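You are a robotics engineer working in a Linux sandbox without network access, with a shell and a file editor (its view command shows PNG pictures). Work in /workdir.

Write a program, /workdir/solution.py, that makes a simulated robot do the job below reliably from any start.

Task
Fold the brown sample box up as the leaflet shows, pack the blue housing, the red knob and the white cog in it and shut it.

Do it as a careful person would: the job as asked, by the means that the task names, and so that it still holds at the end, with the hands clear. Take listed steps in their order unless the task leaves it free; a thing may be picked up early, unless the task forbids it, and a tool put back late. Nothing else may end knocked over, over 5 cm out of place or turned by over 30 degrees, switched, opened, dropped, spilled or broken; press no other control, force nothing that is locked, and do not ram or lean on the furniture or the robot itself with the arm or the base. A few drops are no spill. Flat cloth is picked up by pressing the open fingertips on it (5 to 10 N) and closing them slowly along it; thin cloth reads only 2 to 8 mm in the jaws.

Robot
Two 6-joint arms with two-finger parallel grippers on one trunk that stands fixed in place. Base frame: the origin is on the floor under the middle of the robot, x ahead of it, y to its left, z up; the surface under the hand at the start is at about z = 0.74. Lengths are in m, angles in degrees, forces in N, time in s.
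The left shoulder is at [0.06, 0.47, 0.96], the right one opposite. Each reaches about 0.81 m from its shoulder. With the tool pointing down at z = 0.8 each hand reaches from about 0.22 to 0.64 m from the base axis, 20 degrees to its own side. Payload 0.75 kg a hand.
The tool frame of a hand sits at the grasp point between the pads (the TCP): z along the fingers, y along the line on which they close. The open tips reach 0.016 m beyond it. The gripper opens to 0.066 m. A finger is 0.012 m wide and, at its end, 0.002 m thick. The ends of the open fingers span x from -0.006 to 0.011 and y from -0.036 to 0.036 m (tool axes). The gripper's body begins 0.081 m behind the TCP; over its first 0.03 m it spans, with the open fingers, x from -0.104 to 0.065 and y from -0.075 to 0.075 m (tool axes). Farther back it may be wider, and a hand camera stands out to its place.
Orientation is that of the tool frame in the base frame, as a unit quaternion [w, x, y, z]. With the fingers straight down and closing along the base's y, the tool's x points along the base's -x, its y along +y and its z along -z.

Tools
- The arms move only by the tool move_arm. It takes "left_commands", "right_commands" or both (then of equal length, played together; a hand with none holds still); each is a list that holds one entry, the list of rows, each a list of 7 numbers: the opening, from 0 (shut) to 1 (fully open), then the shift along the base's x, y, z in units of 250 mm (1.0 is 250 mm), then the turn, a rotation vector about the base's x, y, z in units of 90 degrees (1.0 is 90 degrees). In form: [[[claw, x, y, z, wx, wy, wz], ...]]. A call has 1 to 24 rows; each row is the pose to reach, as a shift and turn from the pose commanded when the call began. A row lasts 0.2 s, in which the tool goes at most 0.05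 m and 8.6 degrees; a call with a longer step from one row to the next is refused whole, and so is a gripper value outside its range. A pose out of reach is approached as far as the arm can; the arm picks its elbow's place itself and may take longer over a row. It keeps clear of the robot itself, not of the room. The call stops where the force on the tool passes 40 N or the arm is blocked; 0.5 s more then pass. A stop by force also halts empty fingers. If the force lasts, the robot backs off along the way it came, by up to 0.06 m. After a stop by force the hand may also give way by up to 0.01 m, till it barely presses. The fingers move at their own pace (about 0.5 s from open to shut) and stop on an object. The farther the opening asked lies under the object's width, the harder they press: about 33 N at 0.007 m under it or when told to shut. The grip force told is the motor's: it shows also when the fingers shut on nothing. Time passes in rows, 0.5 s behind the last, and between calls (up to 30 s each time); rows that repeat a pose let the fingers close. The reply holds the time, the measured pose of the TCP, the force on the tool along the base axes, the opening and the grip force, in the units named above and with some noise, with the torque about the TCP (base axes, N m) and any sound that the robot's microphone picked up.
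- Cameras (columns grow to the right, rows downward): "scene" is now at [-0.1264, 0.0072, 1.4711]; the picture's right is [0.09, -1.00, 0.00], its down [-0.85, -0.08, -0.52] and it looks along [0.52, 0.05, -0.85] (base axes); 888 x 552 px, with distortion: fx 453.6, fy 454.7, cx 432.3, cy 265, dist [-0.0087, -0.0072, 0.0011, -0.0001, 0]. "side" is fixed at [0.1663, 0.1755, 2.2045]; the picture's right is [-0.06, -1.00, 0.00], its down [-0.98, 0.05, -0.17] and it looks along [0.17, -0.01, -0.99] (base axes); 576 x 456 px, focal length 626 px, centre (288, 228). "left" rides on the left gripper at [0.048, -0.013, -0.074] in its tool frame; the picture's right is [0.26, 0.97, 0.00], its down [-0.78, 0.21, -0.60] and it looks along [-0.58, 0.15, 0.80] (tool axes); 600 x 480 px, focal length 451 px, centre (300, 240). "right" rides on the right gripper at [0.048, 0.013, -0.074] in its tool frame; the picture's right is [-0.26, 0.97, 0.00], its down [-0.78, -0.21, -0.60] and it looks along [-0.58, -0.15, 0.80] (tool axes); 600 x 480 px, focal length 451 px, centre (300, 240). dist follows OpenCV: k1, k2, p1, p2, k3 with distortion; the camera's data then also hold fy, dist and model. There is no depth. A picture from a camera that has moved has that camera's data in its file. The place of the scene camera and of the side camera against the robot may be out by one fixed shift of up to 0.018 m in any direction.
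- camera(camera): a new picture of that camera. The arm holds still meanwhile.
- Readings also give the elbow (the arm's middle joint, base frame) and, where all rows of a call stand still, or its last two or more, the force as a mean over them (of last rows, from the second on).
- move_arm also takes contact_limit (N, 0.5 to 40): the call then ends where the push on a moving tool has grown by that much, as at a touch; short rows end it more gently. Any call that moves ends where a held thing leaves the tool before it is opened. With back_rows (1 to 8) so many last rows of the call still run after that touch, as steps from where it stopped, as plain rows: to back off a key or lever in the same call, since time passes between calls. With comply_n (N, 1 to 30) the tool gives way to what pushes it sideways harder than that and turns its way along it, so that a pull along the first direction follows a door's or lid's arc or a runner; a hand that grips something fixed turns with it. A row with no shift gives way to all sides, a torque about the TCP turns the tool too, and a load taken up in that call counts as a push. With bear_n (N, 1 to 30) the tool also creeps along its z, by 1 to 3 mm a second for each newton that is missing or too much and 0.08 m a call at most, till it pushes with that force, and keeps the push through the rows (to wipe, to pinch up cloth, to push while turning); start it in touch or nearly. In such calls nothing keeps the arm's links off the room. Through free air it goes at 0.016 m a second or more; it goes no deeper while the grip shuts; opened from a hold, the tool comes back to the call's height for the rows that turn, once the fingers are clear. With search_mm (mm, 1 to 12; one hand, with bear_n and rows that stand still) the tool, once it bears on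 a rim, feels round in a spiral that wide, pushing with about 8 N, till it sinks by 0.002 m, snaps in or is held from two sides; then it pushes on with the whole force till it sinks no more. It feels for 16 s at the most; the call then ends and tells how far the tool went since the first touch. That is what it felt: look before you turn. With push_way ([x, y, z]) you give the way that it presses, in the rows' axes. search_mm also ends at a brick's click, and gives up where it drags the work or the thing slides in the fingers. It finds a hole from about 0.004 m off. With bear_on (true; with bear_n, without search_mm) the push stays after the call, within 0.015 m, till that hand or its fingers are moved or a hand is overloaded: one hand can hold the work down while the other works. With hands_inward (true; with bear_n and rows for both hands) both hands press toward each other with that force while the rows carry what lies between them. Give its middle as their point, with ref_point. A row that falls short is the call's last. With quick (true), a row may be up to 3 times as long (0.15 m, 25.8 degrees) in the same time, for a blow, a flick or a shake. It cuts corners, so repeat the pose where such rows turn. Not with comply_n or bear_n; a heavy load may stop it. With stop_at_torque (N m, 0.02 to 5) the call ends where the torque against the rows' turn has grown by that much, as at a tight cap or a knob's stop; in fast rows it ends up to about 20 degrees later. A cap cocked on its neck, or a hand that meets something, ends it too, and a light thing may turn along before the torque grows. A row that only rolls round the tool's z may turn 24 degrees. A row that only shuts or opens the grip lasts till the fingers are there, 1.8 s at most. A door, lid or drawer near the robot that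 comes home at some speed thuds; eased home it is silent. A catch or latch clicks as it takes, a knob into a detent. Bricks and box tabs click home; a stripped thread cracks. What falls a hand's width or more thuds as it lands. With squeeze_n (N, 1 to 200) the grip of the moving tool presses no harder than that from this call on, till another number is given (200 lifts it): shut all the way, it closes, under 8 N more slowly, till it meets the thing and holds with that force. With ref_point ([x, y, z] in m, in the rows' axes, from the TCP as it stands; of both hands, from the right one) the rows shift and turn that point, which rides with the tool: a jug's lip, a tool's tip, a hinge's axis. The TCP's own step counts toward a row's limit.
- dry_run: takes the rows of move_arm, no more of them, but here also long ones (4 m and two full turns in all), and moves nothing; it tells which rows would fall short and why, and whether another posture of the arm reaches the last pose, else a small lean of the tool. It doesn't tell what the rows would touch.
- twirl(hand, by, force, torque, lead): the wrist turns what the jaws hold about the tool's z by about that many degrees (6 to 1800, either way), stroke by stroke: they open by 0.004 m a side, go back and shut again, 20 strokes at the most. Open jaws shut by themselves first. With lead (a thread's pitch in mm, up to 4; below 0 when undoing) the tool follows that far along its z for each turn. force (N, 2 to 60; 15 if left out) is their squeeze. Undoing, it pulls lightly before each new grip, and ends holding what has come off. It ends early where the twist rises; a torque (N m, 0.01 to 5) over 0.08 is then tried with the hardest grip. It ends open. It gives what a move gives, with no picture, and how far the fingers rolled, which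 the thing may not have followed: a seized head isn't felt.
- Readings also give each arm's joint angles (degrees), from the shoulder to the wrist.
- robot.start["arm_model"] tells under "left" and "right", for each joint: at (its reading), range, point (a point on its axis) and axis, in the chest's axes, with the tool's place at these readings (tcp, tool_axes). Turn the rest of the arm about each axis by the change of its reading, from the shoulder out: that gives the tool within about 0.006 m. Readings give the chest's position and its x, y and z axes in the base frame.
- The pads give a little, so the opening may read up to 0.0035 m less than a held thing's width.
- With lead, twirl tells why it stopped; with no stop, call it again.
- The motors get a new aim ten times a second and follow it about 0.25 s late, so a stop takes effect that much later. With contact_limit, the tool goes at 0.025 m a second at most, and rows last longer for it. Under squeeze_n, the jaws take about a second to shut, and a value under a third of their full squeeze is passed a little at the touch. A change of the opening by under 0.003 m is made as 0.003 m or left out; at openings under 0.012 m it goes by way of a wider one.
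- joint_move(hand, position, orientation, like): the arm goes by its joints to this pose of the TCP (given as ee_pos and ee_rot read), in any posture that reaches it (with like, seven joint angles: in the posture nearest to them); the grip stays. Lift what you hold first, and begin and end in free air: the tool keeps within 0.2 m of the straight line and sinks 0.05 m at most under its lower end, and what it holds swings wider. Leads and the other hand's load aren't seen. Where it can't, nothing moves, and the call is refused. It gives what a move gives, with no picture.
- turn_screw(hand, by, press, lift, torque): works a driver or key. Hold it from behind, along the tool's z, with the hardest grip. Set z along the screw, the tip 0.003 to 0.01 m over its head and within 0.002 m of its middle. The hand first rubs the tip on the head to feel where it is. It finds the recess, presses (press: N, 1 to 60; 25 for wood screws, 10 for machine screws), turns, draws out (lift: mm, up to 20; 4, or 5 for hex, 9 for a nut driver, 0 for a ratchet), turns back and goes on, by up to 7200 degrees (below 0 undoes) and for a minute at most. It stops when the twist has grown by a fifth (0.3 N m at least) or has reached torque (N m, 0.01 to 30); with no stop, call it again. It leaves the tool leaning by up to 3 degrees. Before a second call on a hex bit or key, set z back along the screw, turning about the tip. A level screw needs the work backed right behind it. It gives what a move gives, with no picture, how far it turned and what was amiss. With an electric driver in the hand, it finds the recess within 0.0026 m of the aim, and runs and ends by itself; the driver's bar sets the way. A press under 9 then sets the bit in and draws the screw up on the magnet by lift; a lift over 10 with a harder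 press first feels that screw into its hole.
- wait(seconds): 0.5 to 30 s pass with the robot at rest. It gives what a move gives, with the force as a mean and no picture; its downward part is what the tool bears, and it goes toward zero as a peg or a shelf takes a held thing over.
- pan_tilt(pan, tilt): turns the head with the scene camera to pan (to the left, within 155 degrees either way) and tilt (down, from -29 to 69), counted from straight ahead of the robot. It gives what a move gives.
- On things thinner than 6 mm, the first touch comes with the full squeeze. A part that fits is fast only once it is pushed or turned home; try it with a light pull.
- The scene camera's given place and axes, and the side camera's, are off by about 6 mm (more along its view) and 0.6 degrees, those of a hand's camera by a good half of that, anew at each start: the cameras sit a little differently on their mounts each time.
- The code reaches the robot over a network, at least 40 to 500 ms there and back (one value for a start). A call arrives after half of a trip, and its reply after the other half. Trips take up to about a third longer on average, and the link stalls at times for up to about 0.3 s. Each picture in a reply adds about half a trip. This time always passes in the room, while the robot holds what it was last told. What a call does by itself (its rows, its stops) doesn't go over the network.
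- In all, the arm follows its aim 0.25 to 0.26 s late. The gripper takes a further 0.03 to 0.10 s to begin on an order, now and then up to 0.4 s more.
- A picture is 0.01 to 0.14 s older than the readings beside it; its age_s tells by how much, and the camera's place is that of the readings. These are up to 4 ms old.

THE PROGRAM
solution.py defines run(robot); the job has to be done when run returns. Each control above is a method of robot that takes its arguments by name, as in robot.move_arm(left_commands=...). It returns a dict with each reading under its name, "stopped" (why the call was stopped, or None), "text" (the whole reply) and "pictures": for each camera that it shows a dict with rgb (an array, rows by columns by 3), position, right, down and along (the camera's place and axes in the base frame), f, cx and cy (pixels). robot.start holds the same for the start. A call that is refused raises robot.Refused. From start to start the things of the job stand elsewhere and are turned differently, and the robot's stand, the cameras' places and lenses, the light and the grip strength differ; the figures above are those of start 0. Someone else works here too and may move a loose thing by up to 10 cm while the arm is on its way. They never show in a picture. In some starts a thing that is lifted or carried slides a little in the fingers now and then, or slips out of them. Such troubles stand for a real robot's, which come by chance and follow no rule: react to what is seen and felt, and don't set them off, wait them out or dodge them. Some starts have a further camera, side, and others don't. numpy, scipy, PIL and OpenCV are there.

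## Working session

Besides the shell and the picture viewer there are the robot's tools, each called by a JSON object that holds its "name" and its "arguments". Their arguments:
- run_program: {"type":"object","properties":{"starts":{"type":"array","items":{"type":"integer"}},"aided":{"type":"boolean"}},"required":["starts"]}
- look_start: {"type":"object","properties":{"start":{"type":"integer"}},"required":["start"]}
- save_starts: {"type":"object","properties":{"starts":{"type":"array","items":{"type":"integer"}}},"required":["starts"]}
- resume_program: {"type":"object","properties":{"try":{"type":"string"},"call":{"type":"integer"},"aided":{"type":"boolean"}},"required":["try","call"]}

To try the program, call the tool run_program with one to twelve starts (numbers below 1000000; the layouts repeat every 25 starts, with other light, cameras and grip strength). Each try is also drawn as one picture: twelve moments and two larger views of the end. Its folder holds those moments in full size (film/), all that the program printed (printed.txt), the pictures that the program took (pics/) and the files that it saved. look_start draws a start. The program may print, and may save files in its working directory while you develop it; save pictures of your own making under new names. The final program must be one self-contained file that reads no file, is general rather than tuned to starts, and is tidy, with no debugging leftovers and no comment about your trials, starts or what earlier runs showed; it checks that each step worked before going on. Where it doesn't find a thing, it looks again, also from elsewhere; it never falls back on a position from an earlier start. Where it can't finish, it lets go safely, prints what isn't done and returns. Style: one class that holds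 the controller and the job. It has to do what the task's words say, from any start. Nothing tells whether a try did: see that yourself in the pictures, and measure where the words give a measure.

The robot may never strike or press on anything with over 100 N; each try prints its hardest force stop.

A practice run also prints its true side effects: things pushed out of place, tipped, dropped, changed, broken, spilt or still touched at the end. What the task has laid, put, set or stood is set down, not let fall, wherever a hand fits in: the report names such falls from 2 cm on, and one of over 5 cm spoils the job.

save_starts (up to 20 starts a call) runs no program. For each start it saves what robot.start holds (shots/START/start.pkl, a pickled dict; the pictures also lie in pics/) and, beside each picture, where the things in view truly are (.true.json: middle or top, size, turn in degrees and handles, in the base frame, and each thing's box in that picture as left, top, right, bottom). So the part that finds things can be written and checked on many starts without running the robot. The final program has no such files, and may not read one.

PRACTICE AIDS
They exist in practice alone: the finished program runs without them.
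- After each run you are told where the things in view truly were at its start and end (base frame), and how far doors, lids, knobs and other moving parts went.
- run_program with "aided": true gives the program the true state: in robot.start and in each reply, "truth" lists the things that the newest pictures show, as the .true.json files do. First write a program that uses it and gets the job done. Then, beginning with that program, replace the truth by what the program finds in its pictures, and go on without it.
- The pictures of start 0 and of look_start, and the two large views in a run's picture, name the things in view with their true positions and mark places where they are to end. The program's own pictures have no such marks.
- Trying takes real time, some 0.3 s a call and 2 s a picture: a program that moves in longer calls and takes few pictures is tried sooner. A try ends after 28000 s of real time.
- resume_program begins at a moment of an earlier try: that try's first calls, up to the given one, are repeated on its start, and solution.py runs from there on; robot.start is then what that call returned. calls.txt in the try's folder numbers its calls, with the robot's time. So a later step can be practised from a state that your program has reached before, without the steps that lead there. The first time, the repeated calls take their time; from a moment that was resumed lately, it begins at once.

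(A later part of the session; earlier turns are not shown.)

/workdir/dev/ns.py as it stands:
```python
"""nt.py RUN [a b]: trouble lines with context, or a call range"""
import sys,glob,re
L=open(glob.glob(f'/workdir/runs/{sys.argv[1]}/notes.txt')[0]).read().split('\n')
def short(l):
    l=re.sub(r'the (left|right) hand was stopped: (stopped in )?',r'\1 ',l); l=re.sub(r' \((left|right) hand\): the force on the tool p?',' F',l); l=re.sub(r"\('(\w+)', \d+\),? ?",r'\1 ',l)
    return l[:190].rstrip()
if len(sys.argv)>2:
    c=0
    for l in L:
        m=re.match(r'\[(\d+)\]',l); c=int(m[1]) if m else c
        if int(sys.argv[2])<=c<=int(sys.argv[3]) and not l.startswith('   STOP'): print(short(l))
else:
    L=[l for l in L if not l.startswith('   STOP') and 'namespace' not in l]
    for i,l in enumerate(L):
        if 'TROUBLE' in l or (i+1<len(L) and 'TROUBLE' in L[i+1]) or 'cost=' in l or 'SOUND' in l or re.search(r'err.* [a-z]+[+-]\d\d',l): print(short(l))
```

```bash
cd /workdir && cat src/a_head.py
```

```text
"""Folds the sample box, packs the housing, the knob and the cog, and shuts the lid."""
import re
from functools import partial
from itertools import product
from types import SimpleNamespace

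import cv2
import numpy as np
from scipy.ndimage import map_coordinates
from scipy.spatial.transform import Rotation

HANDS = ('left', 'right')
OTHER = {'left': 'right', 'right': 'left'}
RAD, MM = np.pi / 180, 0.001
UP, NONE = np.array([0, 0, 1.0]), np.zeros(3)
TABLE = 0.74
CARD = 0.003
OPEN = 0.066
TIP = 0.016
DECK = (0.17, 0.83)
STATIONS = {'flat': (0.38, -0.04, 0.11), 'near side': (0.41, -0.04, 0.165), 'far side': (0.355, -0.04, 0.11),
            'front': (0.369, 0, 0.11), 'wings': (0.402, -0.14, 0.148), 'lid': (0.38, -0.03, 0.11)}


def discs(*levels):
    """Points round a turned part, from (diameter, height over its middle) in mm."""
    angles = np.arange(16) * np.pi / 8
    return np.array([(d / 2 * np.cos(a), d / 2 * np.sin(a), z) for d, z in levels for a in angles]) * MM


ITEMS = {'housing': SimpleNamespace(width=0.044, radius=0.04, grip=0.004, place=(0, 32),
                                    shape=np.array(list(product((-33, 33), (-22, 22), (-10, 10)))) * MM),
         'knob': SimpleNamespace(width=0.032, radius=0.021, grip=0.009, place=(42, -27),
                                 shape=discs((40, -10), (40, -6), (30, 10))),
         'cog': SimpleNamespace(width=0.041, radius=0.021, grip=0.002, place=(-42, -27),
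                                shape=discs((41, -10), (41, 0), (16, 10)))}


# ---------------------------------------------------------------- geometry

def unit(v):
    return np.asarray(v, float) / np.linalg.norm(v)


def wrap(a):
    return (a + np.pi) % (2 * np.pi) - np.pi


def rot(v):
    return cv2.Rodrigues(np.asarray(v, float))[0]


def rotvec(R):
    return Rotation.from_matrix(R).as_rotvec()


def rot_z(a):
    c, s = np.cos(a), np.sin(a)
    return np.array([[c, -s, 0], [s, c, 0], [0, 0, 1]])


def rot_y(a):
    c, s = np.cos(a), np.sin(a)
    return np.array([[c, 0, s], [0, 1, 0], [-s, 0, c]])


def frame(z, y):
    """Tool axes with the fingers along z, closing as nearly along y as can be."""
    z = unit(z)
    y = unit(y - z * (y @ z))
    return np.column_stack([np.cross(y, z), y, z])


def aim(heading, lean, roll=0):
    """Tool axes that point down, leaning towards a heading (all in degrees)."""
    return rot_z(heading * RAD) @ rot_y(np.pi - lean * RAD) @ rot_z(roll * RAD)


def across(out, axis, side, lean, tilt):
    """Tool axes with the jaws across a crease, leaning along it and tilted about it."""
    return rot(axis * tilt * RAD) @ frame(axis * np.tan(lean * RAD) - UP, out * side)


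def tip_at(point, R, y=0.0):
    """The TCP that puts the lowest corner of the fingertip at tool y on a point."""
    x = np.interp(R[2, 0], [-0.05, 0.05], [0.0063, -0.0042])
    return point - R @ np.array([x, y, TIP])


def between(stages, parts):
    stages = np.array(stages, float)
    return [a + (b - a) * i / parts for a, b in zip(stages, stages[1:]) for i in range(parts)] + [stages[-1]]


def over(x):
    return np.maximum(x, 0) ** 2


# ---------------------------------------------------------------- the arms

UPPER, FORE, HAND, BEND = 0.30594, 0.3, 0.2, np.arctan2(0.06, 0.3)
STIFFNESS = np.array([80, 265, 250, 72, 140, 10.4])
MOST_GIVE = 0.068
STICTION = np.array([0.07, 0.32, 0.22, 0.17, 0.22, 0.18]) * RAD
DRAG = np.array([0, 0.78, 0.81, 0, 0, 0]) * RAD
OFFSET = np.array([0.6, 0.85, 0.85, 1.8, 1.7, 2.9]) * RAD
PLAY = np.array([0.22, 0.18, 0.18, 0.7, 0.38, 1.1]) * RAD
SAG = np.array([0, 1.64, 1.78, 8.3, 4.7, 0]) * RAD
BODY = np.array([(x, y, -92, 14) for x in (-13, 13) for y in range(-63, 64, 21)]
                + [(54, 13, -80, 13), (45, 5, -100, 21), (-85, 0, -120, 32), (-45, 0, -115, 20)]
                + [(0, 0, -130, 30), (0, 0, -165, 30), (0, 0, -200, 36)]) * MM
FINGER = np.array([(1, 2, 9, 6), (2, 5, -5, 8), (3, 9, -25, 12), (6, 12, -48, 15), (14, 13, -68, 20)]) * MM


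def forward(arm, q, jacobian=False):
    H = rot_z(q[0])
    F = H @ rot_y(q[1] + q[2])
    G = F @ rot_z(q[3])
    R = G @ rot_y(q[4]) @ rot_z(q[5])
    elbow = arm.shoulder + UPPER * H @ rot_y(q[1] + BEND)[:, 2]
    wrist = elbow + FORE * F[:, 2]
    p = wrist + HAND * R[:, 2]
    if not jacobian:
        return p, R
    axes = np.array([UP, H[:, 1], H[:, 1], F[:, 2], G[:, 1], R[:, 2]])
    points = np.array([arm.shoulder, arm.shoulder, elbow, wrist, wrist, wrist])
    return np.vstack([np.cross(axes, p - points).T, axes.T])


def inverse(arm, p, R):
    w = p - HAND * R[:, 2] - arm.shoulder
    span = min(np.linalg.norm(w), UPPER + FORE - 1e-4)
    b = np.arccos((span ** 2 - UPPER ** 2 - FORE ** 2) / (2 * UPPER * FORE))
    q0 = np.arctan2(w[1], w[0])
    q1 = np.arctan2(np.hypot(*w[:2]), w[2]) - np.arctan2(FORE * np.sin(b), UPPER + FORE * np.cos(b)) - BEND
    M = (rot_z(q0) @ rot_y(q1 + b + BEND)).T @ R
    return np.array([q0, q1, b + BEND, np.arctan2(M[1, 2], M[0, 2]), np.arccos(np.clip(M[2, 2], -1, 1)),
                     np.arctan2(M[2, 1], -M[2, 0])])


def yielding(arm, q, push):
    """How far the joints give under a push at the hand's point of contact."""
    jacobian, R = forward(arm, q, True), forward(arm, q)[1]
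    give = jacobian.T @ np.r_[push, np.cross(R @ arm.at, push)] / STIFFNESS
    return give / max(np.linalg.norm(jacobian[:3] @ give) / MOST_GIVE, 1)


def strain(arm, p, R):
    """How awkward a pose is for an arm: under 1 is comfortable, over 3 is out of the question."""
    q = inverse(arm, p, R) / RAD
    span = np.linalg.norm(p - HAND * R[:, 2] - arm.shoulder)
    excess = [(span - 0.53) / 0.035, (0.24 - span) / 0.04, (q[1] - 52) / 9, (abs(q[3]) - 110) / 30,
              (32 - q[4]) / 10, (q[4] - 108) / 9, (abs(q[5]) - 135) / 20, (abs(q[5]) - 158) / 4]
    return over(np.array(excess)).sum() + abs(q[5]) / 900


def hand_balls(arm, p, R, width):
    """Balls (x, y, z, radius) that cover a hand and its forearm; the first four are its fingertips."""
    fingers = np.stack([FINGER + [0, width / 2, 0, 0]] * 2, 1) * [[1, 1, 1, 1], [1, -1, 1, 1]]
    balls = np.vstack([fingers.reshape(-1, 4), BODY * [1, arm.sign, 1, 1]])
    balls[:, :3] = balls[:, :3] @ R.T + p
    q = inverse(arm, p, R)
    back = -(rot_z(q[0]) @ rot_y(q[1] + q[2]))[:, 2]
    wrist = p - HAND * R[:, 2]
    return np.vstack([balls, [[*(wrist + back * d), r] for d, r in ((.05, .04), (.1, .04), (.16, .03), (.22, .03))]])


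def ball_gap(a, b):
    if not len(b):
        return np.full(len(a), 1.0)
    return (np.linalg.norm(a[:, None, :3] - b[None, :, :3], axis=2) - a[:, None, 3] - b[None, :, 3]).min(1)


# ---------------------------------------------------------------- the blank

def rectangle(u0, u1, v0, v1):
    return [(u0, v0), (u1, v0), (u1, v1), (u0, v1)]


def blank_panels():
    """name: (parent, outline, a point of the crease, its axis), flat, in mm; v runs towards the lid."""
    panels = {
        'base': (None, rectangle(-91.5, 91.5, -81.6, 81.6), None, None),
        'front wall': ('base', rectangle(-91.5, 91.5, -134.8, -81.6), (0, -81.6), (-1, 0)),
        'wall top': ('front wall', rectangle(-89, 89, -141.6, -134.8), (0, -134.8), (-1, 0)),
        'inner wall': ('wall top', [(85.5, -191), (88.5, -141.6), (-88.5, -141.6), (-85.5, -191)], (0, -141.6), (-1, 0)),
        'back wall': ('base', rectangle(-90, 90, 81.6, 134.5), (0, 81.6), (1, 0)),
        'lid': ('back wall', rectangle(-87, 87, 134.5, 287.5), (0, 134.5), (1, 0)),
        'lid flap': ('lid', [(82, 287.5), (70, 331), (-70, 331), (-82, 287.5)], (0, 287.5), (1, 0))}
    ear = [(93, 78.2), (143, 78.2), (143, 118), (133, 137), (93, 137)]
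    wing = [(87, 139), (98, 143), (110, 153), (122, 170), (132, 189), (132, 262), (87, 279)]
    for name, s in (('left ', -1), ('right ', 1)):
        def mirrored(outline, t=1):
            return [(u * s, v * t) for u, v in outline][::s * t]
        panels[name + 'side'] = ('base', mirrored(rectangle(91.5, 144.5, -78.2, 78.2)), (91.5 * s, 0), (0, -s))
        panels[name + 'front ear'] = (name + 'side', mirrored(ear, -1), (0, -78.2), (-1, 0))
        panels[name + 'back ear'] = (name + 'side', mirrored(ear), (0, 78.2), (1, 0))
        panels[name + 'lid wing'] = ('lid', mirrored(wing), (87 * s, 0), (0, -s))
    return panels


def edge_lines(outline):
    """Outward normals and offsets of a convex outline, padded to seven."""
    d = np.roll(outline, -1, 0) - outline
    normals = np.c_[d[:, 1], -d[:, 0]] / np.linalg.norm(d, axis=1)[:, None]
    return np.resize(np.c_[normals, (outline * normals).sum(1)], (7, 3))


PANELS = blank_panels()
NAMES = list(PANELS)
INDEX = {name: i for i, name in enumerate(NAMES)}
OUTLINES = [np.array(PANELS[name][1]) * MM for name in NAMES]
LINES = np.array([edge_lines(outline) for outline in OUTLINES])
FRONT = ('front wall', 'wall top', 'inner wall')
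SIDES, WINGS = ('left side', 'right side'), ('left lid wing', 'right lid wing')
FRONT_EARS, BACK_EARS = ('left front ear', 'right front ear'), ('left back ear', 'right back ear')
EARS = FRONT_EARS + BACK_EARS
LOCKED = dict(zip(FRONT + SIDES + FRONT_EARS, (90, 82, 98, 89.5, 89.5, 90, 90)))
UPRIGHT = {name: angle for names, angle in ((SIDES, 84), (FRONT_EARS, 74), (BACK_EARS, 81), (WINGS, 89)) for name in names}
SIDE = SimpleNamespace(length=53, spots=(0, -20, 20, -40, 40, -60, 60), hold=('base', range(-50, 51, 20), range(-60, 61, 20)))
WING = SimpleNamespace(length=45, spots=(230, 245, 215, 200), hold=('lid', range(-40, 41, 16), range(150, 271, 20)))
FLAPS = {'left side': SIDE, 'right side': SIDE, 'left lid wing': WING, 'right lid wing': WING,
         'inner wall': SimpleNamespace(length=49.4, spots=(0, 15, -15), hold=('base', (-15, 0, 15), (-20, 10, 35, 55))),
         'lid flap': SimpleNamespace(length=43.5, spots=(0, 25, -25, 45, -45),
                                     hold=('lid', (-38, -20, 0, 20, 38), (150, 170, 190, 210)))}
MIDDLE, GYRATION, PLANE = 0.061j, 0.165, np.array([1, 1j, 0])
POSE, ANGLES, SHAPE = slice(0, 3), slice(3, 17), slice(0, 17)
JOINTS = {'left': slice(17, 29), 'right': slice(29, 41)}
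HEAD = slice(41, 47)


def offsets(x, hand):
    """How far an arm's joints are from their readings: a steady part, and the play as it lies now."""
    return x[JOINTS[hand]].reshape(2, 6).sum(0)


def slot(name):
    """Where the state holds the angle of a panel's crease."""
    return 2 + INDEX[name]


def bent(x, angles):
    """A copy of the state with some creases at other angles (degrees)."""
    x = x.copy()
    for name, angle in angles.items():
        x[slot(name)] = angle * RAD
    return x


def set_angle(peak):
    """The angle to which a crease springs back from a fold (degrees)."""
    return max(0.65 * (min(peak, 150) - 12), 0)


def panel_frames(x):
    """For each panel the turn and the shift that take its flat coordinates to the base frame."""
    turns, shifts = [rot_z(x[2])], [np.array([x[0], x[1], TABLE + CARD / 2])]
    for name in NAMES[1:]:
        parent, _, point, axis = PANELS[name]
        R, t = turns[INDEX[parent]], shifts[INDEX[parent]]
        fold, c = rot(np.array([*axis, 0]) * x[slot(name)]), np.array([*point, 0]) * MM
        turns.append(R @ fold)
        shifts.append(t + R @ (c - fold @ c))
    return np.array(turns), np.array(shifts)


def on_panel(x, name, u, v, z=0.0):
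    """Where a point of a panel (flat coordinates, mm) is."""
    turns, shifts = panel_frames(x)
    return turns[INDEX[name]] @ np.array([u, v, z]) * MM + shifts[INDEX[name]]


def crease(x, name, along):
    """A point of a panel's crease, the way from there to its edge, its outer normal and the crease's axis."""
    _, _, point, axis = PANELS[name]
    turns, shifts = panel_frames(x)
    R, axis = turns[INDEX[name]], np.array([*axis, 0.0])
    c = (np.array([*point, 0]) + np.abs(axis) * along) * MM
    return R @ c + shifts[INDEX[name]], R @ np.cross(UP, axis), -R[:, 2], R @ axis


def placed(pose, point):
    """Where points of the flat blank lie on the table; both are complex numbers."""
    return pose[..., 0] + 1j * pose[..., 1] + point * np.exp(1j * pose[..., 2])


def pushed(pose, point, way, length):
    """The pose of the flat blank after a finger has shifted a point of it so far by pushing one way."""
    lever = point - MIDDLE
    spin = (np.conj(lever) * way).imag / GYRATION ** 2
    time = length / np.abs(way + 1j * spin * lever)
    centre = placed(pose, MIDDLE * (1 - np.exp(1j * spin * time)) + way * time * np.exp(0.5j * spin * time))
    return np.stack([centre.real, centre.imag, pose[..., 2] + spin * time], -1)


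def flat_depth(xy):
    """How far points (panels x points x 2) lie outside each panel's outline."""
    return (np.einsum('pnk,pek->pne', xy, LINES[:, :, :2]) - LINES[:, None, :, 2]).max(2)


def card_gap(frames, balls):
    local = np.einsum('pnj,pjk->pnk', balls[None, :, :3] - frames[1][:, None], frames[0])
    distance = np.hypot(np.maximum(flat_depth(local[..., :2]), 0), local[..., 2])
    return distance.min(0) - CARD / 2 - balls[:, 3]
```

```bash
cd /workdir && for r in runs/07[4569]_start*; do echo "== $r"; python3 dev/ns.py $(basename $r) 2>/dev/null | grep -E "roll|pinch" -B0 | cut -c1-150 | awk 'NR<=2 || /roll/ {print}' ; done 2>&1 | head -120
```

```text
== runs/074_start25
== runs/074_start26
== runs/074_start27
== runs/074_start28
    reach_edge right side=1 alon=-40 lean=-15 ramp=-7 tilt=0 cost=1.16 | left turn=-40 lean=35 roll=0 base u=-30 v=60 cost=3.69
--
    reach_edge right side=1 alon=-40 lean=-15 ramp=-7 tilt=0 cost=1.87 | left turn=-40 lean=35 roll=0 base u=-30 v=60 cost=5.31
    reach_edge right side=1 alon=-60 lean=-15 ramp=-14 tilt=0 cost=3.02 | left turn=0 lean=15 roll=-45 base u=-50 v=60 cost=6.44
== runs/074_start29
== runs/074_start31
    plan_nudge left push=167 lean=0 roll=90 leng=0.085 cost=3.74
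== runs/074_start33
== runs/074_start35
== runs/074_start36
== runs/074_start37
== runs/075_start27
    w right side=-1 lean=10 cost=3 | left turn=-40 lean=35 roll=0 base u=-40 v=-108 cost=1.4
== runs/075_start28
== runs/075_start31
    plan_nudge left push=167 lean=0 roll=90 leng=0.085 cost=3.73
== runs/075_start55
== runs/075_start57
    swing_lid left turn=0 roll=-90 cost=10.7
== runs/075_start59
== runs/076_start30
== runs/076_start32
== runs/076_start34
== runs/076_start50
== runs/076_start51
== runs/076_start53
== runs/076_start54
== runs/076_start57
== runs/076_start58
== runs/076_start60
== runs/079_start52
== runs/079_start56
    plan_nudge left push=167 lean=0 roll=90 leng=0.085 cost=3.74
== runs/079_start61
    plan_nudge right push=40 lean=0 roll=90 leng=0.04 cost=2.77
    plan_nudge right push=40 lean=0 roll=90 leng=0.04 cost=2.82
    plan_nudge right push=40 lean=0 roll=90 leng=0.04 cost=3.17
    plan_nudge right push=2 lean=0 roll=90 leng=0.04 cost=3.17
    plan_nudge right push=40 lean=0 roll=90 leng=0.04 cost=3.41
    plan_nudge right push=40 lean=0 roll=90 leng=0.04 cost=3.41
    plan_nudge left push=194 lean=0 roll=90 leng=0.04 cost=3.64
    plan_nudge right push=40 lean=0 roll=90 leng=0.04 cost=3.77
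    plan_nudge right push=40 lean=0 roll=90 leng=0.04 cost=3.79
== runs/079_start62
== runs/079_start75
== runs/079_start77
== runs/079_start78
== runs/079_start81
    plan_nudge left push=167 lean=0 roll=90 leng=0.085 cost=3.73
--
    w right side=-1 lean=0 cost=3.09 | left turn=-40 lean=25 roll=-90 base u=0 v=-60 cost=0.925
== runs/079_start84
== runs/079_start86
```

```bash
cd /workdir && cat dev/ns.py; cat src/dev.py; for r in runs/07[4569]_start*; do echo "== $r"; python3 dev/ns.py $(basename $r) 0 3000 2>/dev/null | grep -E "\] (roll|pinch)" -B4 | grep -E "\] (roll|pinch|survey)" | sed -e 's/r:e[^ ]* F[^ ]* w0 //; s/l:e[^ ]* F[^ ]* w0 //; s/@.*err/err/; s/@.*//' | cut -c1-110 | awk '/survey/ {print; n=0} /roll/ {printf "%s", $0; n=0} /pinch/ {n++; if (n==1) {sub(/\[[0-9]*\] /,""); print " | " $0}}' ; done 2>&1 | head -130
```

```text
"""nt.py RUN [a b]: trouble lines with context, or a call range"""
import sys,glob,re
L=open(glob.glob(f'/workdir/runs/{sys.argv[1]}/notes.txt')[0]).read().split('\n')
def short(l):
    l=re.sub(r'the (left|right) hand was stopped: (stopped in )?',r'\1 ',l); l=re.sub(r' \((left|right) hand\): the force on the tool p?',' F',l); l=re.sub(r"\('(\w+)', \d+\),? ?",r'\1 ',l)
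    return l[:190].rstrip()
if len(sys.argv)>2:
    c=0
    for l in L:
        m=re.match(r'\[(\d+)\]',l); c=int(m[1]) if m else c
        if int(sys.argv[2])<=c<=int(sys.argv[3]) and not l.startswith('   STOP'): print(short(l))
else:
    L=[l for l in L if not l.startswith('   STOP') and 'namespace' not in l]
    for i,l in enumerate(L):
        if 'TROUBLE' in l or (i+1<len(L) and 'TROUBLE' in L[i+1]) or 'cost=' in l or 'SOUND' in l or re.search(r'err.* [a-z]+[+-]\d\d',l): print(short(l))

import pickle, base64, time, traceback
np.set_printoptions(suppress=True,linewidth=200,precision=2)
SH={'left front ear':'lfe','right front ear':'rfe','left back ear':'lbe','right back ear':'rbe','left side':'ls','right side':'rs','front wall':'fw','wall top':'wt','inner wall':'iw','back wall':'bw','lid':'lid','left lid wing':'lw','right lid wing':'rw','lid flap':'fl'}
FULL={'housing':'blue housing','knob':'red knob','cog':'white cog'}
def say(*a): open('notes.txt','a').write(' '.join(map(str,a))+'\n')
class Tap:
    def __init__(s,r,job): s.r,s.job,s.start,s.Refused=r,job,r.start,r.Refused
    def __getattr__(s,n):
        def f(**kw):
            r=getattr(s.r,n)(**kw); s.job.tap(n,r); return r
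        return f
class Stop(Exception): pass
class Dev(BoxPacker):
    def __init__(s,robot,state=None):
        s.T={}; s.calls=0; s.log=[]; s.shown={}; s.step=0; s.wrong=0; s.tap('start',robot.start); s.calls=0
        if state: s.__dict__.update(dict(nudges=0,troubles=0,prepared=True,located=True,stowed=set(),swept={})|pickle.loads(base64.b64decode(state))); s.swept=dict.fromkeys(NAMES,0)|s.swept; s.robot=Tap(robot,s); s.log=[]
        else: BoxPacker.__init__(s,Tap(robot,s))
    def tap(s,n,r):
        s.calls+=1
        if r.get('stopped') and n!='start': say('   STOP',n,r['stopped'][:90])
        for t in r.get('truth') or []: s.T[t['name']]=t
        for l in r.get('text','').split('\n'):
            if any(k in l for k in('click','thud','sound','crack')) and n!='start': say('   SOUND',l[:150])
        s.log.append({k:v for k,v in r.items() if k!='pictures'}|{'call':s.calls,'cams':{c:{k:v for k,v in p.items() if k!='rgb'} for c,p in r.get('pictures',{}).items()},'T':dict(s.T),
          'state':pickle.dumps({k:v for k,v in s.__dict__.items() if k in('x','spread','arms','items','leaflet','table','expected')}) if n=='camera' else None})
    def true_x(s):
        x=np.zeros(17); b=s.T.get('brown sample box')
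        if b: x[:3]=[*b['centre'][:2],b['yaw']*RAD]
        for n,t in s.T.items():
            if 'now' in t and n[17:] in INDEX: x[slot(n[17:])]=t['now']*RAD
        return x
    def errs(s):
        d=s.x[SHAPE]-s.true_x()
        return f"err {d[0]*1e3:.0f},{d[1]*1e3:.0f},{wrap(d[2])/RAD:.1f} "+' '.join(f'{SH[n]}{d[slot(n)]/RAD:+.0f}' for n in NAMES[1:] if abs(d[slot(n)])>4*RAD)+f' w{s.wrong:.2f}'
    def note(s,tag=''):
        if tag=='TROUBLE': tag+=' '+re.sub(r'the force on the tool passed its limit at|the (left|right) hand was stopped in| hand','',str(sys.exc_info()[1]))[:70].split('(the read')[0]+' <'+' '.join(f.name for f in traceback.extract_tb(sys.exc_info()[2])[2:] if f.name not in('move','w'))+'>'
        b=s.T.get('brown sample box'); x=s.true_x() if b else s.x; out=[]
        for n in NAMES[1:]:
            a=x[slot(n)]/RAD
            if abs(a-s.shown.get(n,0))>1.5: out.append(f'{SH[n]}={a:.0f}'); s.shown[n]=a
        hs=[f"{h[0]}:e{','.join(f'{v:.0f}' for v in (s.pose(h)[0]-a.p)*1e3+.01)} F{','.join(f'{v:.0f}' for v in a.force+.01)} w{a.width*1e3:.0f}" for h,a in s.arms.items() if not a.parked]
        say(f"[{s.calls}] {tag}",*hs,*out,f"@{x[0]*1e3:.0f},{x[1]*1e3:.0f},{x[2]/RAD:.0f}"+(f" t{b['tilt']}" if b and b['tilt'] else ''),s.errs() if b and tag in('survey','look') else '')
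    def move(s,hand,waypoints,**k):
        if sys._getframe(1).f_code.co_name not in TRACE or len(waypoints)<4: return BoxPacker.move(s,hand,waypoints,**k)
        n=len(waypoints); st=max(1,n//8); cuts=[*range(0,n,st),n]
        if 'tail' in TRACE:
            if not k.get('hold'): return BoxPacker.move(s,hand,waypoints,**k)
            cuts=[0,*range(max(n-4,1),n+1)]
        for i,j in zip(cuts,cuts[1:]): BoxPacker.move(s,hand,waypoints[i:j],**k); s.note(f'.{j}')
    def dwell(s,t):
        s.note('peak'); BoxPacker.dwell(s,t)
    def look(s,p,*a,**k):
        ok=BoxPacker.look(s,p,*a,**k)
        if p['camera'] in HANDS and (not ok or s.wrong>.08 or VERBOSE): s.note('look')
        return ok
    def sight_item(s,n,p):
        it=BoxPacker.sight_item(s,n,p); t=s.T.get(FULL[n])
        if t and (not it or np.linalg.norm((it.centre-t['centre'])[:2])>.012): say('   item',n,p['camera'],it and ((it.centre-t['centre'])[:2]*1e3).round(),np.array(t['centre']))
        return it
    def tell(s,o): return ' '.join(f'{k[:4]}={v:.3g}' if not isinstance(v,str) else v for k,v in o.__dict__.items() if k not in('floor','spot','point','way'))
    def choose(s,*a,**k):
        o=BoxPacker.choose(s,*a,**k)
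        if o and sys._getframe(1).f_code.co_name not in('plan_hold','plan','<listcomp>') and (VERBOSE or o.cost>2.5): say('   ',sys._getframe(1).f_code.co_name,s.tell(o))
        return o
    def plan(s,*a,**k):
        o,h=BoxPacker.plan(s,*a,**k)
        if sys._getframe(2).f_code.co_name!='effort' and (VERBOSE or o.cost+h.cost>4): say('   ',sys._getframe(2).f_code.co_name,s.tell(o),'|',s.tell(h))
        return o,h
    def steps(s): return BoxPacker.steps(s)[s.step:]
    def achieve(s,station,work,done):
        n=[0]
        def w():
            n[0]+=1
            if n[0]>TRIES: raise Stop('tries')
            work()
        return BoxPacker.achieve(s,station,w,done)
    def mark(s,tag):
        s.step+=1; say(f'== {s.step} [{s.calls}] {tag}'); pickle.dump({k:v for k,v in s.__dict__.items() if k not in('robot','log')},open(f'state_{s.step}.pkl','wb'))
        if s.step>=TO: raise Stop('end')
import sys
def print(*a): say('PRINT',*a) if not str(a[0]).startswith('Trying') else 0
def run(robot):
    j=Dev(robot,STATE)
    try: j.run()
    except Stop as e: print('stop',e,'step',j.step)
    except Exception as e: print(repr(e)[:300],[(f.name,f.lineno) for f in traceback.extract_tb(e.__traceback__)][-4:]); j.note('fail')
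    pickle.dump(j.log,open('log.pkl','wb'))
== runs/074_start25
[330] survey fw=0 wt=9 iw=2 err -3,6,-0.5 wt-7 iw+6 rfe+10 w0.02
[355] survey fw=47 wt=11 iw=3 lfe=85 rfe=88 err -2,5,-0.4 wt-6 rfe+9 w0.02
[370] roll r:e-1,3,2 F-7,-11,7 w36 fw=90 wt=98 iw=41 ls=90 lfe=90 rfe=90  | pinch r:e1,1,8 F7,9,3 w20 wt=95 iw=63 
[382] survey fw=52 wt=53 iw=50 lfe=87 rfe=88 err -3,5,-0.5 wt+14 iw-14 rfe+9 w0.02
[399] roll r:e-1,1,-1 F-10,-14,4 w35 fw=88 wt=80 iw=70 lfe=90 rfe=90  | pinch r:e1,-3,3 F-0,-2,-2 w9 fw=90 wt=70 iw=110 
== runs/074_start26
[333] survey fw=0 wt=8 iw=1 err 6,5,-0.1 rfe+13 w0.02
[359] survey fw=49 wt=10 iw=3 lfe=85 rfe=87 err 7,4,0.2 wt-5 rfe+11 w0.02
[376] roll r:e5,4,4 F-6,-9,6 w36 fw=90 wt=98 iw=42 ls=90 lfe=90 rfe=90 rbe=84  | pinch r:e6,1,9 F9,11,-0 w20 wt=96 iw=62 
[388] survey fw=52 wt=54 iw=48 lfe=88 rfe=87 err 6,5,0.1 wt+30 iw-30 rfe+11 w0.01
[405] roll r:e-0,1,-2 F-7,-10,3 w36 fw=88 wt=79 iw=74 lfe=90 rfe=90  | pinch r:e1,-2,4 F5,7,0 w9 fw=90 wt=69 iw=111 
== runs/074_start27
[529] survey fw=0 wt=13 iw=4 err 2,7,0.6 wt-9 iw+6 lfe+9 lbe+4 rs+5 w0.01
[555] survey fw=46 wt=16 iw=6 lfe=87 rfe=86 err 3,6,0.6 wt-7 lfe+9 lbe+6 rs+5 w0.01
[569] roll l:e5,-1,2 F-7,8,5 w36 fw=90 wt=98 iw=45 lfe=90 rs=90 rfe=90  | pinch l:e6,2,8 F5,-5,3 w14 wt=72 iw=98 lfe=92 rfe=92 
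== runs/074_start28
== runs/074_start29
[341] survey fw=0 wt=12 iw=2 err -2,1,0.1 wt-8 iw+7 rfe+11 w0.01
[365] survey fw=47 wt=14 iw=4 lfe=86 rfe=88 err -2,2,0.3 wt-11 iw+6 rfe+8 w0.01
[378] roll r:e3,4,4 F-6,-9,6 w36 fw=90 wt=98 iw=44 ls=90 lfe=90 rfe=90  | pinch r:e2,-0,8 F4,3,1 w15 wt=72 iw=98 lfe=92 rfe=92 
== runs/074_start31
[404] survey fw=-0 wt=12 iw=0 err -2,2,0.9 wt-10 iw+7 lfe+12 w0.01
[425] survey fw=47 wt=15 iw=2 lfe=88 rfe=86 err -2,2,0.8 wt-11 iw+6 lfe+9 w0.01
[439] roll l:e5,-2,4 F-7,9,5 w36 fw=90 wt=98 iw=42 ls=90 lfe=90 rs=90 rfe=90  | pinch l:e6,1,9 F6,-7,3 w16 wt=78 iw=89 lfe=92 rfe=92 
== runs/074_start33
[316] survey fw=-0 wt=12 iw=1 err 4,-2,-1.1 wt-9 iw+7 rfe+10 w0.03
[342] survey fw=46 wt=14 iw=4 lfe=86 err 4,-2,-1.1 wt-8 rfe+8 w0.03
[360] roll r:e5,2,3 F-5,-9,6 w36 fw=90 wt=98 iw=40 ls=90 lfe=90  | pinch r:e6,-0,9 F7,7,4 w19 wt=95 iw=63 
[372] survey fw=52 wt=53 iw=44 lfe=87 rfe=88 err 4,-2,-0.9 wt+12 iw-10 rfe+9 w0.03
[388] roll r:e-1,1,1 F-7,-11,3 w36 fw=88 wt=85 iw=64 lfe=90  | pinch r:e0,-1,6 F6,7,2 w9 fw=90 wt=67 iw=113 rfe=90 
== runs/074_start35
[337] survey fw=-0 wt=13 iw=0 err 2,3,0.3 wt-10 iw+8 rfe+11 w0.01
[362] survey fw=47 wt=16 iw=2 lfe=86 err 2,3,0.4 wt-12 iw+7 rfe+9 w0.01
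[377] roll r:e1,3,1 F-7,-10,6 w35 fw=90 wt=98 iw=48 ls=90 lfe=90 rbe=82  | pinch r:e2,-3,7 F6,6,4 w9 wt=69 iw=111 
== runs/074_start36
[331] survey fw=0 wt=13 iw=5 err 1,4,-0.1 wt-8 iw+6 rfe+9 w0.02
[355] survey fw=47 wt=16 iw=7 lfe=86 rfe=88 err 1,3,0.1 wt-9 iw+4 rfe+9 w0.02
[372] roll r:e-1,4,2 F-7,-10,4 w35 fw=89 wt=97 iw=51 ls=90 lfe=90 rfe=90  | pinch r:e1,-1,8 F2,3,3 w9 wt=70 iw=110 
== runs/074_start37
[319] survey fw=0 wt=11 iw=3 err -2,-5,-0.9 wt-8 iw+6 rfe+10 w0.02
[341] survey fw=48 wt=13 iw=4 lfe=87 rfe=87 err -2,-6,-0.8 wt-11 iw+5 rfe+9 w0.02
[355] roll r:e4,2,2 F-5,-9,6 w36 fw=90 wt=98 iw=47 ls=90 lfe=90 rfe=90  | pinch r:e5,-4,9 F5,4,6 w9 wt=69 iw=111 
== runs/075_start27
[414] survey fw=48 wt=16 iw=8 lfe=88 rfe=83 err 3,7,0.0 iw-7 lfe+9 lbe+6 rs+7 w0.01
[435] roll l:e7,0,6 F-7,9,6 w36 fw=90 wt=98 iw=41 lfe=90 rs=90 rfe=91  | pinch l:e6,2,12 F8,-6,4 w18 iw=61 
[447] survey fw=52 wt=56 iw=38 lfe=88 rfe=88 err 3,7,0.1 wt+11 lfe+9 lbe+4 rs+5 rfe-5 w0.01
[467] roll l:e1,-0,0 F-6,8,4 w35 fw=88 wt=90 iw=58 lfe=90 rfe=90  | pinch l:e2,3,5 F6,-4,-1 w15 fw=90 wt=72 iw=98 lfe=92 rfe=92 
== runs/075_start28
[387] survey fw=48 wt=11 iw=2 lfe=86 rfe=87 err 5,-6,-1.8 wt-10 iw+5 rfe+9 w0.03
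[406] roll r:e-1,3,1 F-3,-4,4 w37 fw=90 wt=97 iw=49 ls=90 lfe=90 rfe=90  | pinch r:e2,-1,7 F6,7,5 w9 wt=69 iw=111 
== runs/075_start31
[407] survey fw=48 wt=14 iw=5 lfe=87 rfe=86 err -3,4,0.4 wt-10 iw+5 lfe+8 w0.01
[424] roll l:e1,-3,2 F-6,8,4 w36 fw=89 wt=97 iw=49 lfe=90 rs=90 rfe=90  | pinch l:e2,-1,8 F8,-8,2 w16 wt=77 iw=90 
== runs/075_start55
[414] survey fw=48 wt=12 iw=2 lfe=88 rfe=86 err 2,1,0.5 wt-10 iw+6 lfe+10 w0.02
[434] roll l:e2,-3,-0 F-8,10,5 w36 fw=89 wt=97 iw=50 lfe=90 rfe=90  | pinch l:e3,-2,6 F6,-11,1 w18 wt=82 iw=82 lfe=91 rfe=91 
== runs/075_start57
[469] survey fw=47 wt=13 iw=9 lfe=87 err -2,-2,-0.6 wt-8 rfe+8 w0.01
[486] roll r:e0,1,2 F-5,-9,5 w36 fw=90 wt=98 iw=47 lfe=90 rbe=88  | pinch r:e0,0,7 F8,9,2 w21 iw=62 
[498] survey fw=52 wt=55 iw=39 lfe=87 err -3,-3,-0.0 wt-6 iw+14 rfe+9 w0.01
[517] roll r:e1,-0,-1 F-8,-10,4 w36 fw=88 wt=87 iw=62 lfe=90  | pinch r:e2,-4,5 F3,2,4 w12 fw=90 wt=68 iw=107 rfe=91 
== runs/075_start59
[455] survey fw=47 wt=10 iw=7 lfe=87 rfe=86 err 2,-3,-0.4 wt-7 lfe+8 w0.01
[475] roll l:e1,-2,1 F-6,10,4 w36 fw=90 wt=98 iw=49 lfe=90 rfe=90  | pinch l:e2,2,7 F5,-8,4 w9 wt=69 iw=111 lbe=87 
== runs/076_start30
[400] survey fw=47 wt=14 iw=5 lfe=88 rfe=85 err 5,-2,0.1 wt-6 lfe+8 w0.02
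[417] roll l:e4,-3,2 F-7,10,5 w36 fw=90 wt=98 iw=50 lfe=90 rs=90 rfe=90  | pinch l:e5,2,9 F6,-6,4 w9 wt=69 iw=111 
== runs/076_start32
[403] survey fw=47 wt=15 iw=3 lfe=86 rfe=86 err -0,-1,-0.4 wt-11 iw+6 rfe+9 w0.01
[422] roll r:e4,0,1 F-6,-9,6 w34 fw=90 wt=98 iw=47 ls=90 lfe=90 rfe=90  | pinch r:e4,-5,6 F4,2,5 w13 wt=70 iw=104 
== runs/076_start34
[494] survey fw=48 wt=11 iw=6 lfe=87 rfe=85 err 3,-2,0.5 wt-7 lbe+11 w0.01
[511] roll l:e4,-2,5 F-6,9,5 w36 fw=90 wt=98 iw=46 lfe=90 rs=90 rfe=90  | pinch l:e4,1,11 F4,-6,4 w12 wt=70 iw=104 lfe=91 rfe=91 
== runs/076_start50
== runs/076_start51
[409] survey fw=46 wt=14 iw=6 lfe=86 rfe=87 err 5,2,0.3 rfe+10 w0.01
[427] roll r:e5,2,4 F-5,-7,5 w36 fw=89 wt=98 iw=47 ls=90 lfe=90 rfe=90  | pinch r:e5,2,9 F10,13,1 w20 wt=96 iw=63 
[439] survey fw=52 wt=54 iw=41 lfe=87 err 5,2,0.1 rfe+9 w0.01
[455] roll r:e-0,3,0 F-7,-11,3 w36 fw=88 wt=82 iw=67 lfe=90  | pinch r:e1,-1,6 F5,5,0 w9 fw=90 wt=70 iw=110 
== runs/076_start53
[428] survey fw=48 wt=8 iw=1 lfe=86 rfe=87 err 1,-4,-0.6 wt-6 lbe-7 rfe+8 w0.03
[446] roll r:e-2,4,4 F-8,-11,6 w36 fw=90 wt=98 iw=45 ls=90 lfe=90 rfe=90  | pinch r:e-1,3,9 F8,10,3 w20 wt=95 iw=63 
[458] survey fw=52 wt=53 iw=42 lfe=87 rfe=88 err 1,-4,-0.5 lbe-7 rfe+8 w0.03
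[475] roll r:e0,1,-1 F-9,-12,3 w36 fw=88 wt=86 iw=68 lfe=90  | pinch r:e1,-2,5 F8,9,-1 w9 fw=90 wt=70 iw=110 rfe=90 
== runs/076_start54
[418] survey fw=46 wt=15 iw=3 lfe=86 err -2,2,0.1 wt-8 rfe+8 w0.01
[435] roll r:e3,2,3 F-6,-8,5 w36 fw=88 wt=97 iw=48 ls=90 lfe=90  | pinch r:e5,-3,9 F5,5,3 w9 fw=90 wt=69 iw=111 
== runs/076_start57
[415] survey fw=48 wt=16 iw=6 lfe=86 rfe=87 err 0,-0,-0.4 wt-11 iw+5 rfe+8 w0.01
[436] roll r:e0,3,2 F-6,-9,6 w36 fw=90 wt=98 iw=45 ls=90 lfe=90 rfe=90  | pinch r:e0,1,5 F9,9,2 w22 iw=61 
[448] survey fw=52 wt=56 iw=39 lfe=87 rfe=88 err -1,-1,-0.6 wt+10 iw-5 rfe+7 w0.01
[469] roll r:e-1,-1,-2 F-7,-11,4 w36 fw=88 wt=89 iw=64 lfe=90  | pinch r:e-1,-3,4 F6,8,-1 w10 fw=90 wt=70 iw=110 rfe=90 
== runs/076_start58
[376] survey fw=49 wt=10 iw=3 lfe=86 rfe=87 err 3,1,-0.3 wt-9 iw+4 rfe+9 w0.03
[395] roll r:e4,2,5 F-5,-9,5 w35 fw=90 wt=98 iw=46 lfe=90 rfe=90  | pinch r:e2,-1,8 F4,5,1 w16 wt=74 iw=95 lfe=92 rfe=92 
== runs/076_start60
[409] survey fw=49 wt=9 iw=1 lfe=87 rfe=87 err 3,4,0.3 wt-6 rfe+8 w0.01
[429] roll r:e4,2,3 F-7,-10,5 w36 fw=90 wt=98 iw=47 lfe=90 rfe=90  | pinch r:e4,-1,9 F7,8,2 w15 wt=74 iw=95 lfe=92 rfe=92 
== runs/079_start52
[455] survey fw=48 wt=14 iw=3 rfe=86 err 6,2,-0.0 lfe+9 w0.01
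[472] roll l:e6,-0,5 F-7,11,5 w35 fw=90 wt=97 iw=44 rs=90 rfe=90  | pinch l:e6,2,11 F6,-3,5 w20 iw=61 
[484] survey fw=52 wt=56 iw=35 rfe=87 err 6,2,-0.0 wt-16 iw+28 lfe+9 w0.01
[505] roll l:e6,-1,2 F-6,9,4 w48 fw=82 wt=23 iw=91 rs=92 rfe=115  | pinch l:e6,2,6 F10,-11,0 w47 fw=74 wt=28 rfe=89 
== runs/079_start56
[433] survey fw=48 wt=14 iw=3 rfe=87 err -1,2,-0.3 wt-11 iw+5 lfe+8 lbe+5 w0.01
[450] roll l:e2,-1,2 F-6,9,5 w36 fw=90 wt=98 iw=48 rs=90 rfe=90  | pinch l:e2,-1,8 F8,-11,2 w21 wt=96 iw=62 
[462] survey fw=52 wt=55 iw=40 rfe=87 err -2,2,-0.1 lfe+8 lbe+4 rfe-4 w0.01
[476] roll l:e-2,-2,-0 F-6,9,3 w36 fw=88 wt=85 iw=65 rfe=90  | pinch l:e-2,1,5 F5,-8,1 w11 fw=90 wt=69 iw=109 
== runs/079_start61
[647] survey fw=46 wt=16 iw=6 lfe=85 rfe=87 err -1,2,0.3 wt+4 iw-7 rfe+9 w0.03
[665] roll r:e-2,2,-0 F-8,-9,5 w36 fw=90 wt=98 iw=56 ls=90 lfe=90 rs=90 rfe=90  | pinch r:e-1,-0,6 F3,4,2 w10 wt=70 iw=110 
== runs/079_start62
[395] survey fw=47 wt=13 iw=3 lfe=86 rfe=88 err -2,-6,-0.7 wt-12 iw+5 rfe+9 w0.02
[413] roll r:e2,3,2 F-6,-9,5 w36 fw=90 wt=98 iw=47 ls=90 lfe=90 rfe=90  | pinch r:e4,-2,8 F5,5,3 w9 wt=69 iw=111 
== runs/079_start75
[417] survey fw=48 wt=14 iw=3 lfe=86 err -2,4,-0.0 wt-11 iw+5 rfe+7 w0.02
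[437] roll r:e3,3,3 F-7,-10,6 w36 fw=90 wt=98 iw=45 lfe=90  | pinch r:e4,-1,9 F4,4,6 w14 wt=72 iw=99 lfe=92 rfe=92 
== runs/079_start77
[383] survey fw=47 wt=14 iw=2 lfe=88 rfe=86 err 4,6,1.1 wt-12 iw+5 lfe+10 lbe+12 w0.01
[403] roll l:e2,-1,-0 F-7,10,6 w36 fw=90 wt=98 iw=48 lfe=90 rs=90 rfe=90  | pinch l:e3,5,6 F6,-3,6 w10 wt=70 iw=111 
== runs/079_start78
[411] survey fw=47 wt=12 iw=1 lfe=86 err 1,-4,-1.0 wt-9 rfe+8 w0.02
[429] roll r:e-0,3,1 F-5,-7,5 w36 fw=90 wt=98 iw=48 ls=90 lfe=90  | pinch r:e0,3,6 F7,12,0 w22 wt=96 iw=62 
[441] survey fw=52 wt=54 iw=52 lfe=87 rfe=88 err 1,-4,-0.8 wt+31 iw-33 rfe+8 w0.02
[462] roll r:e-1,1,-2 F-8,-12,4 w36 fw=88 wt=76 iw=78 lfe=90  | pinch r:e1,-1,3 F7,8,-0 w10 fw=90 wt=69 iw=111 rfe=90 
== runs/079_start81
[448] survey fw=47 wt=13 iw=3 lfe=87 rfe=86 err -3,1,0.0 wt-11 iw+5 lfe+9 w0.01
[465] roll l:e7,-2,6 F-6,10,6 w36 fw=90 wt=98 iw=41 lfe=90 rs=90 rfe=90  | pinch l:e8,1,12 F7,-7,3 w16 wt=79 iw=87 
== runs/079_start84
```

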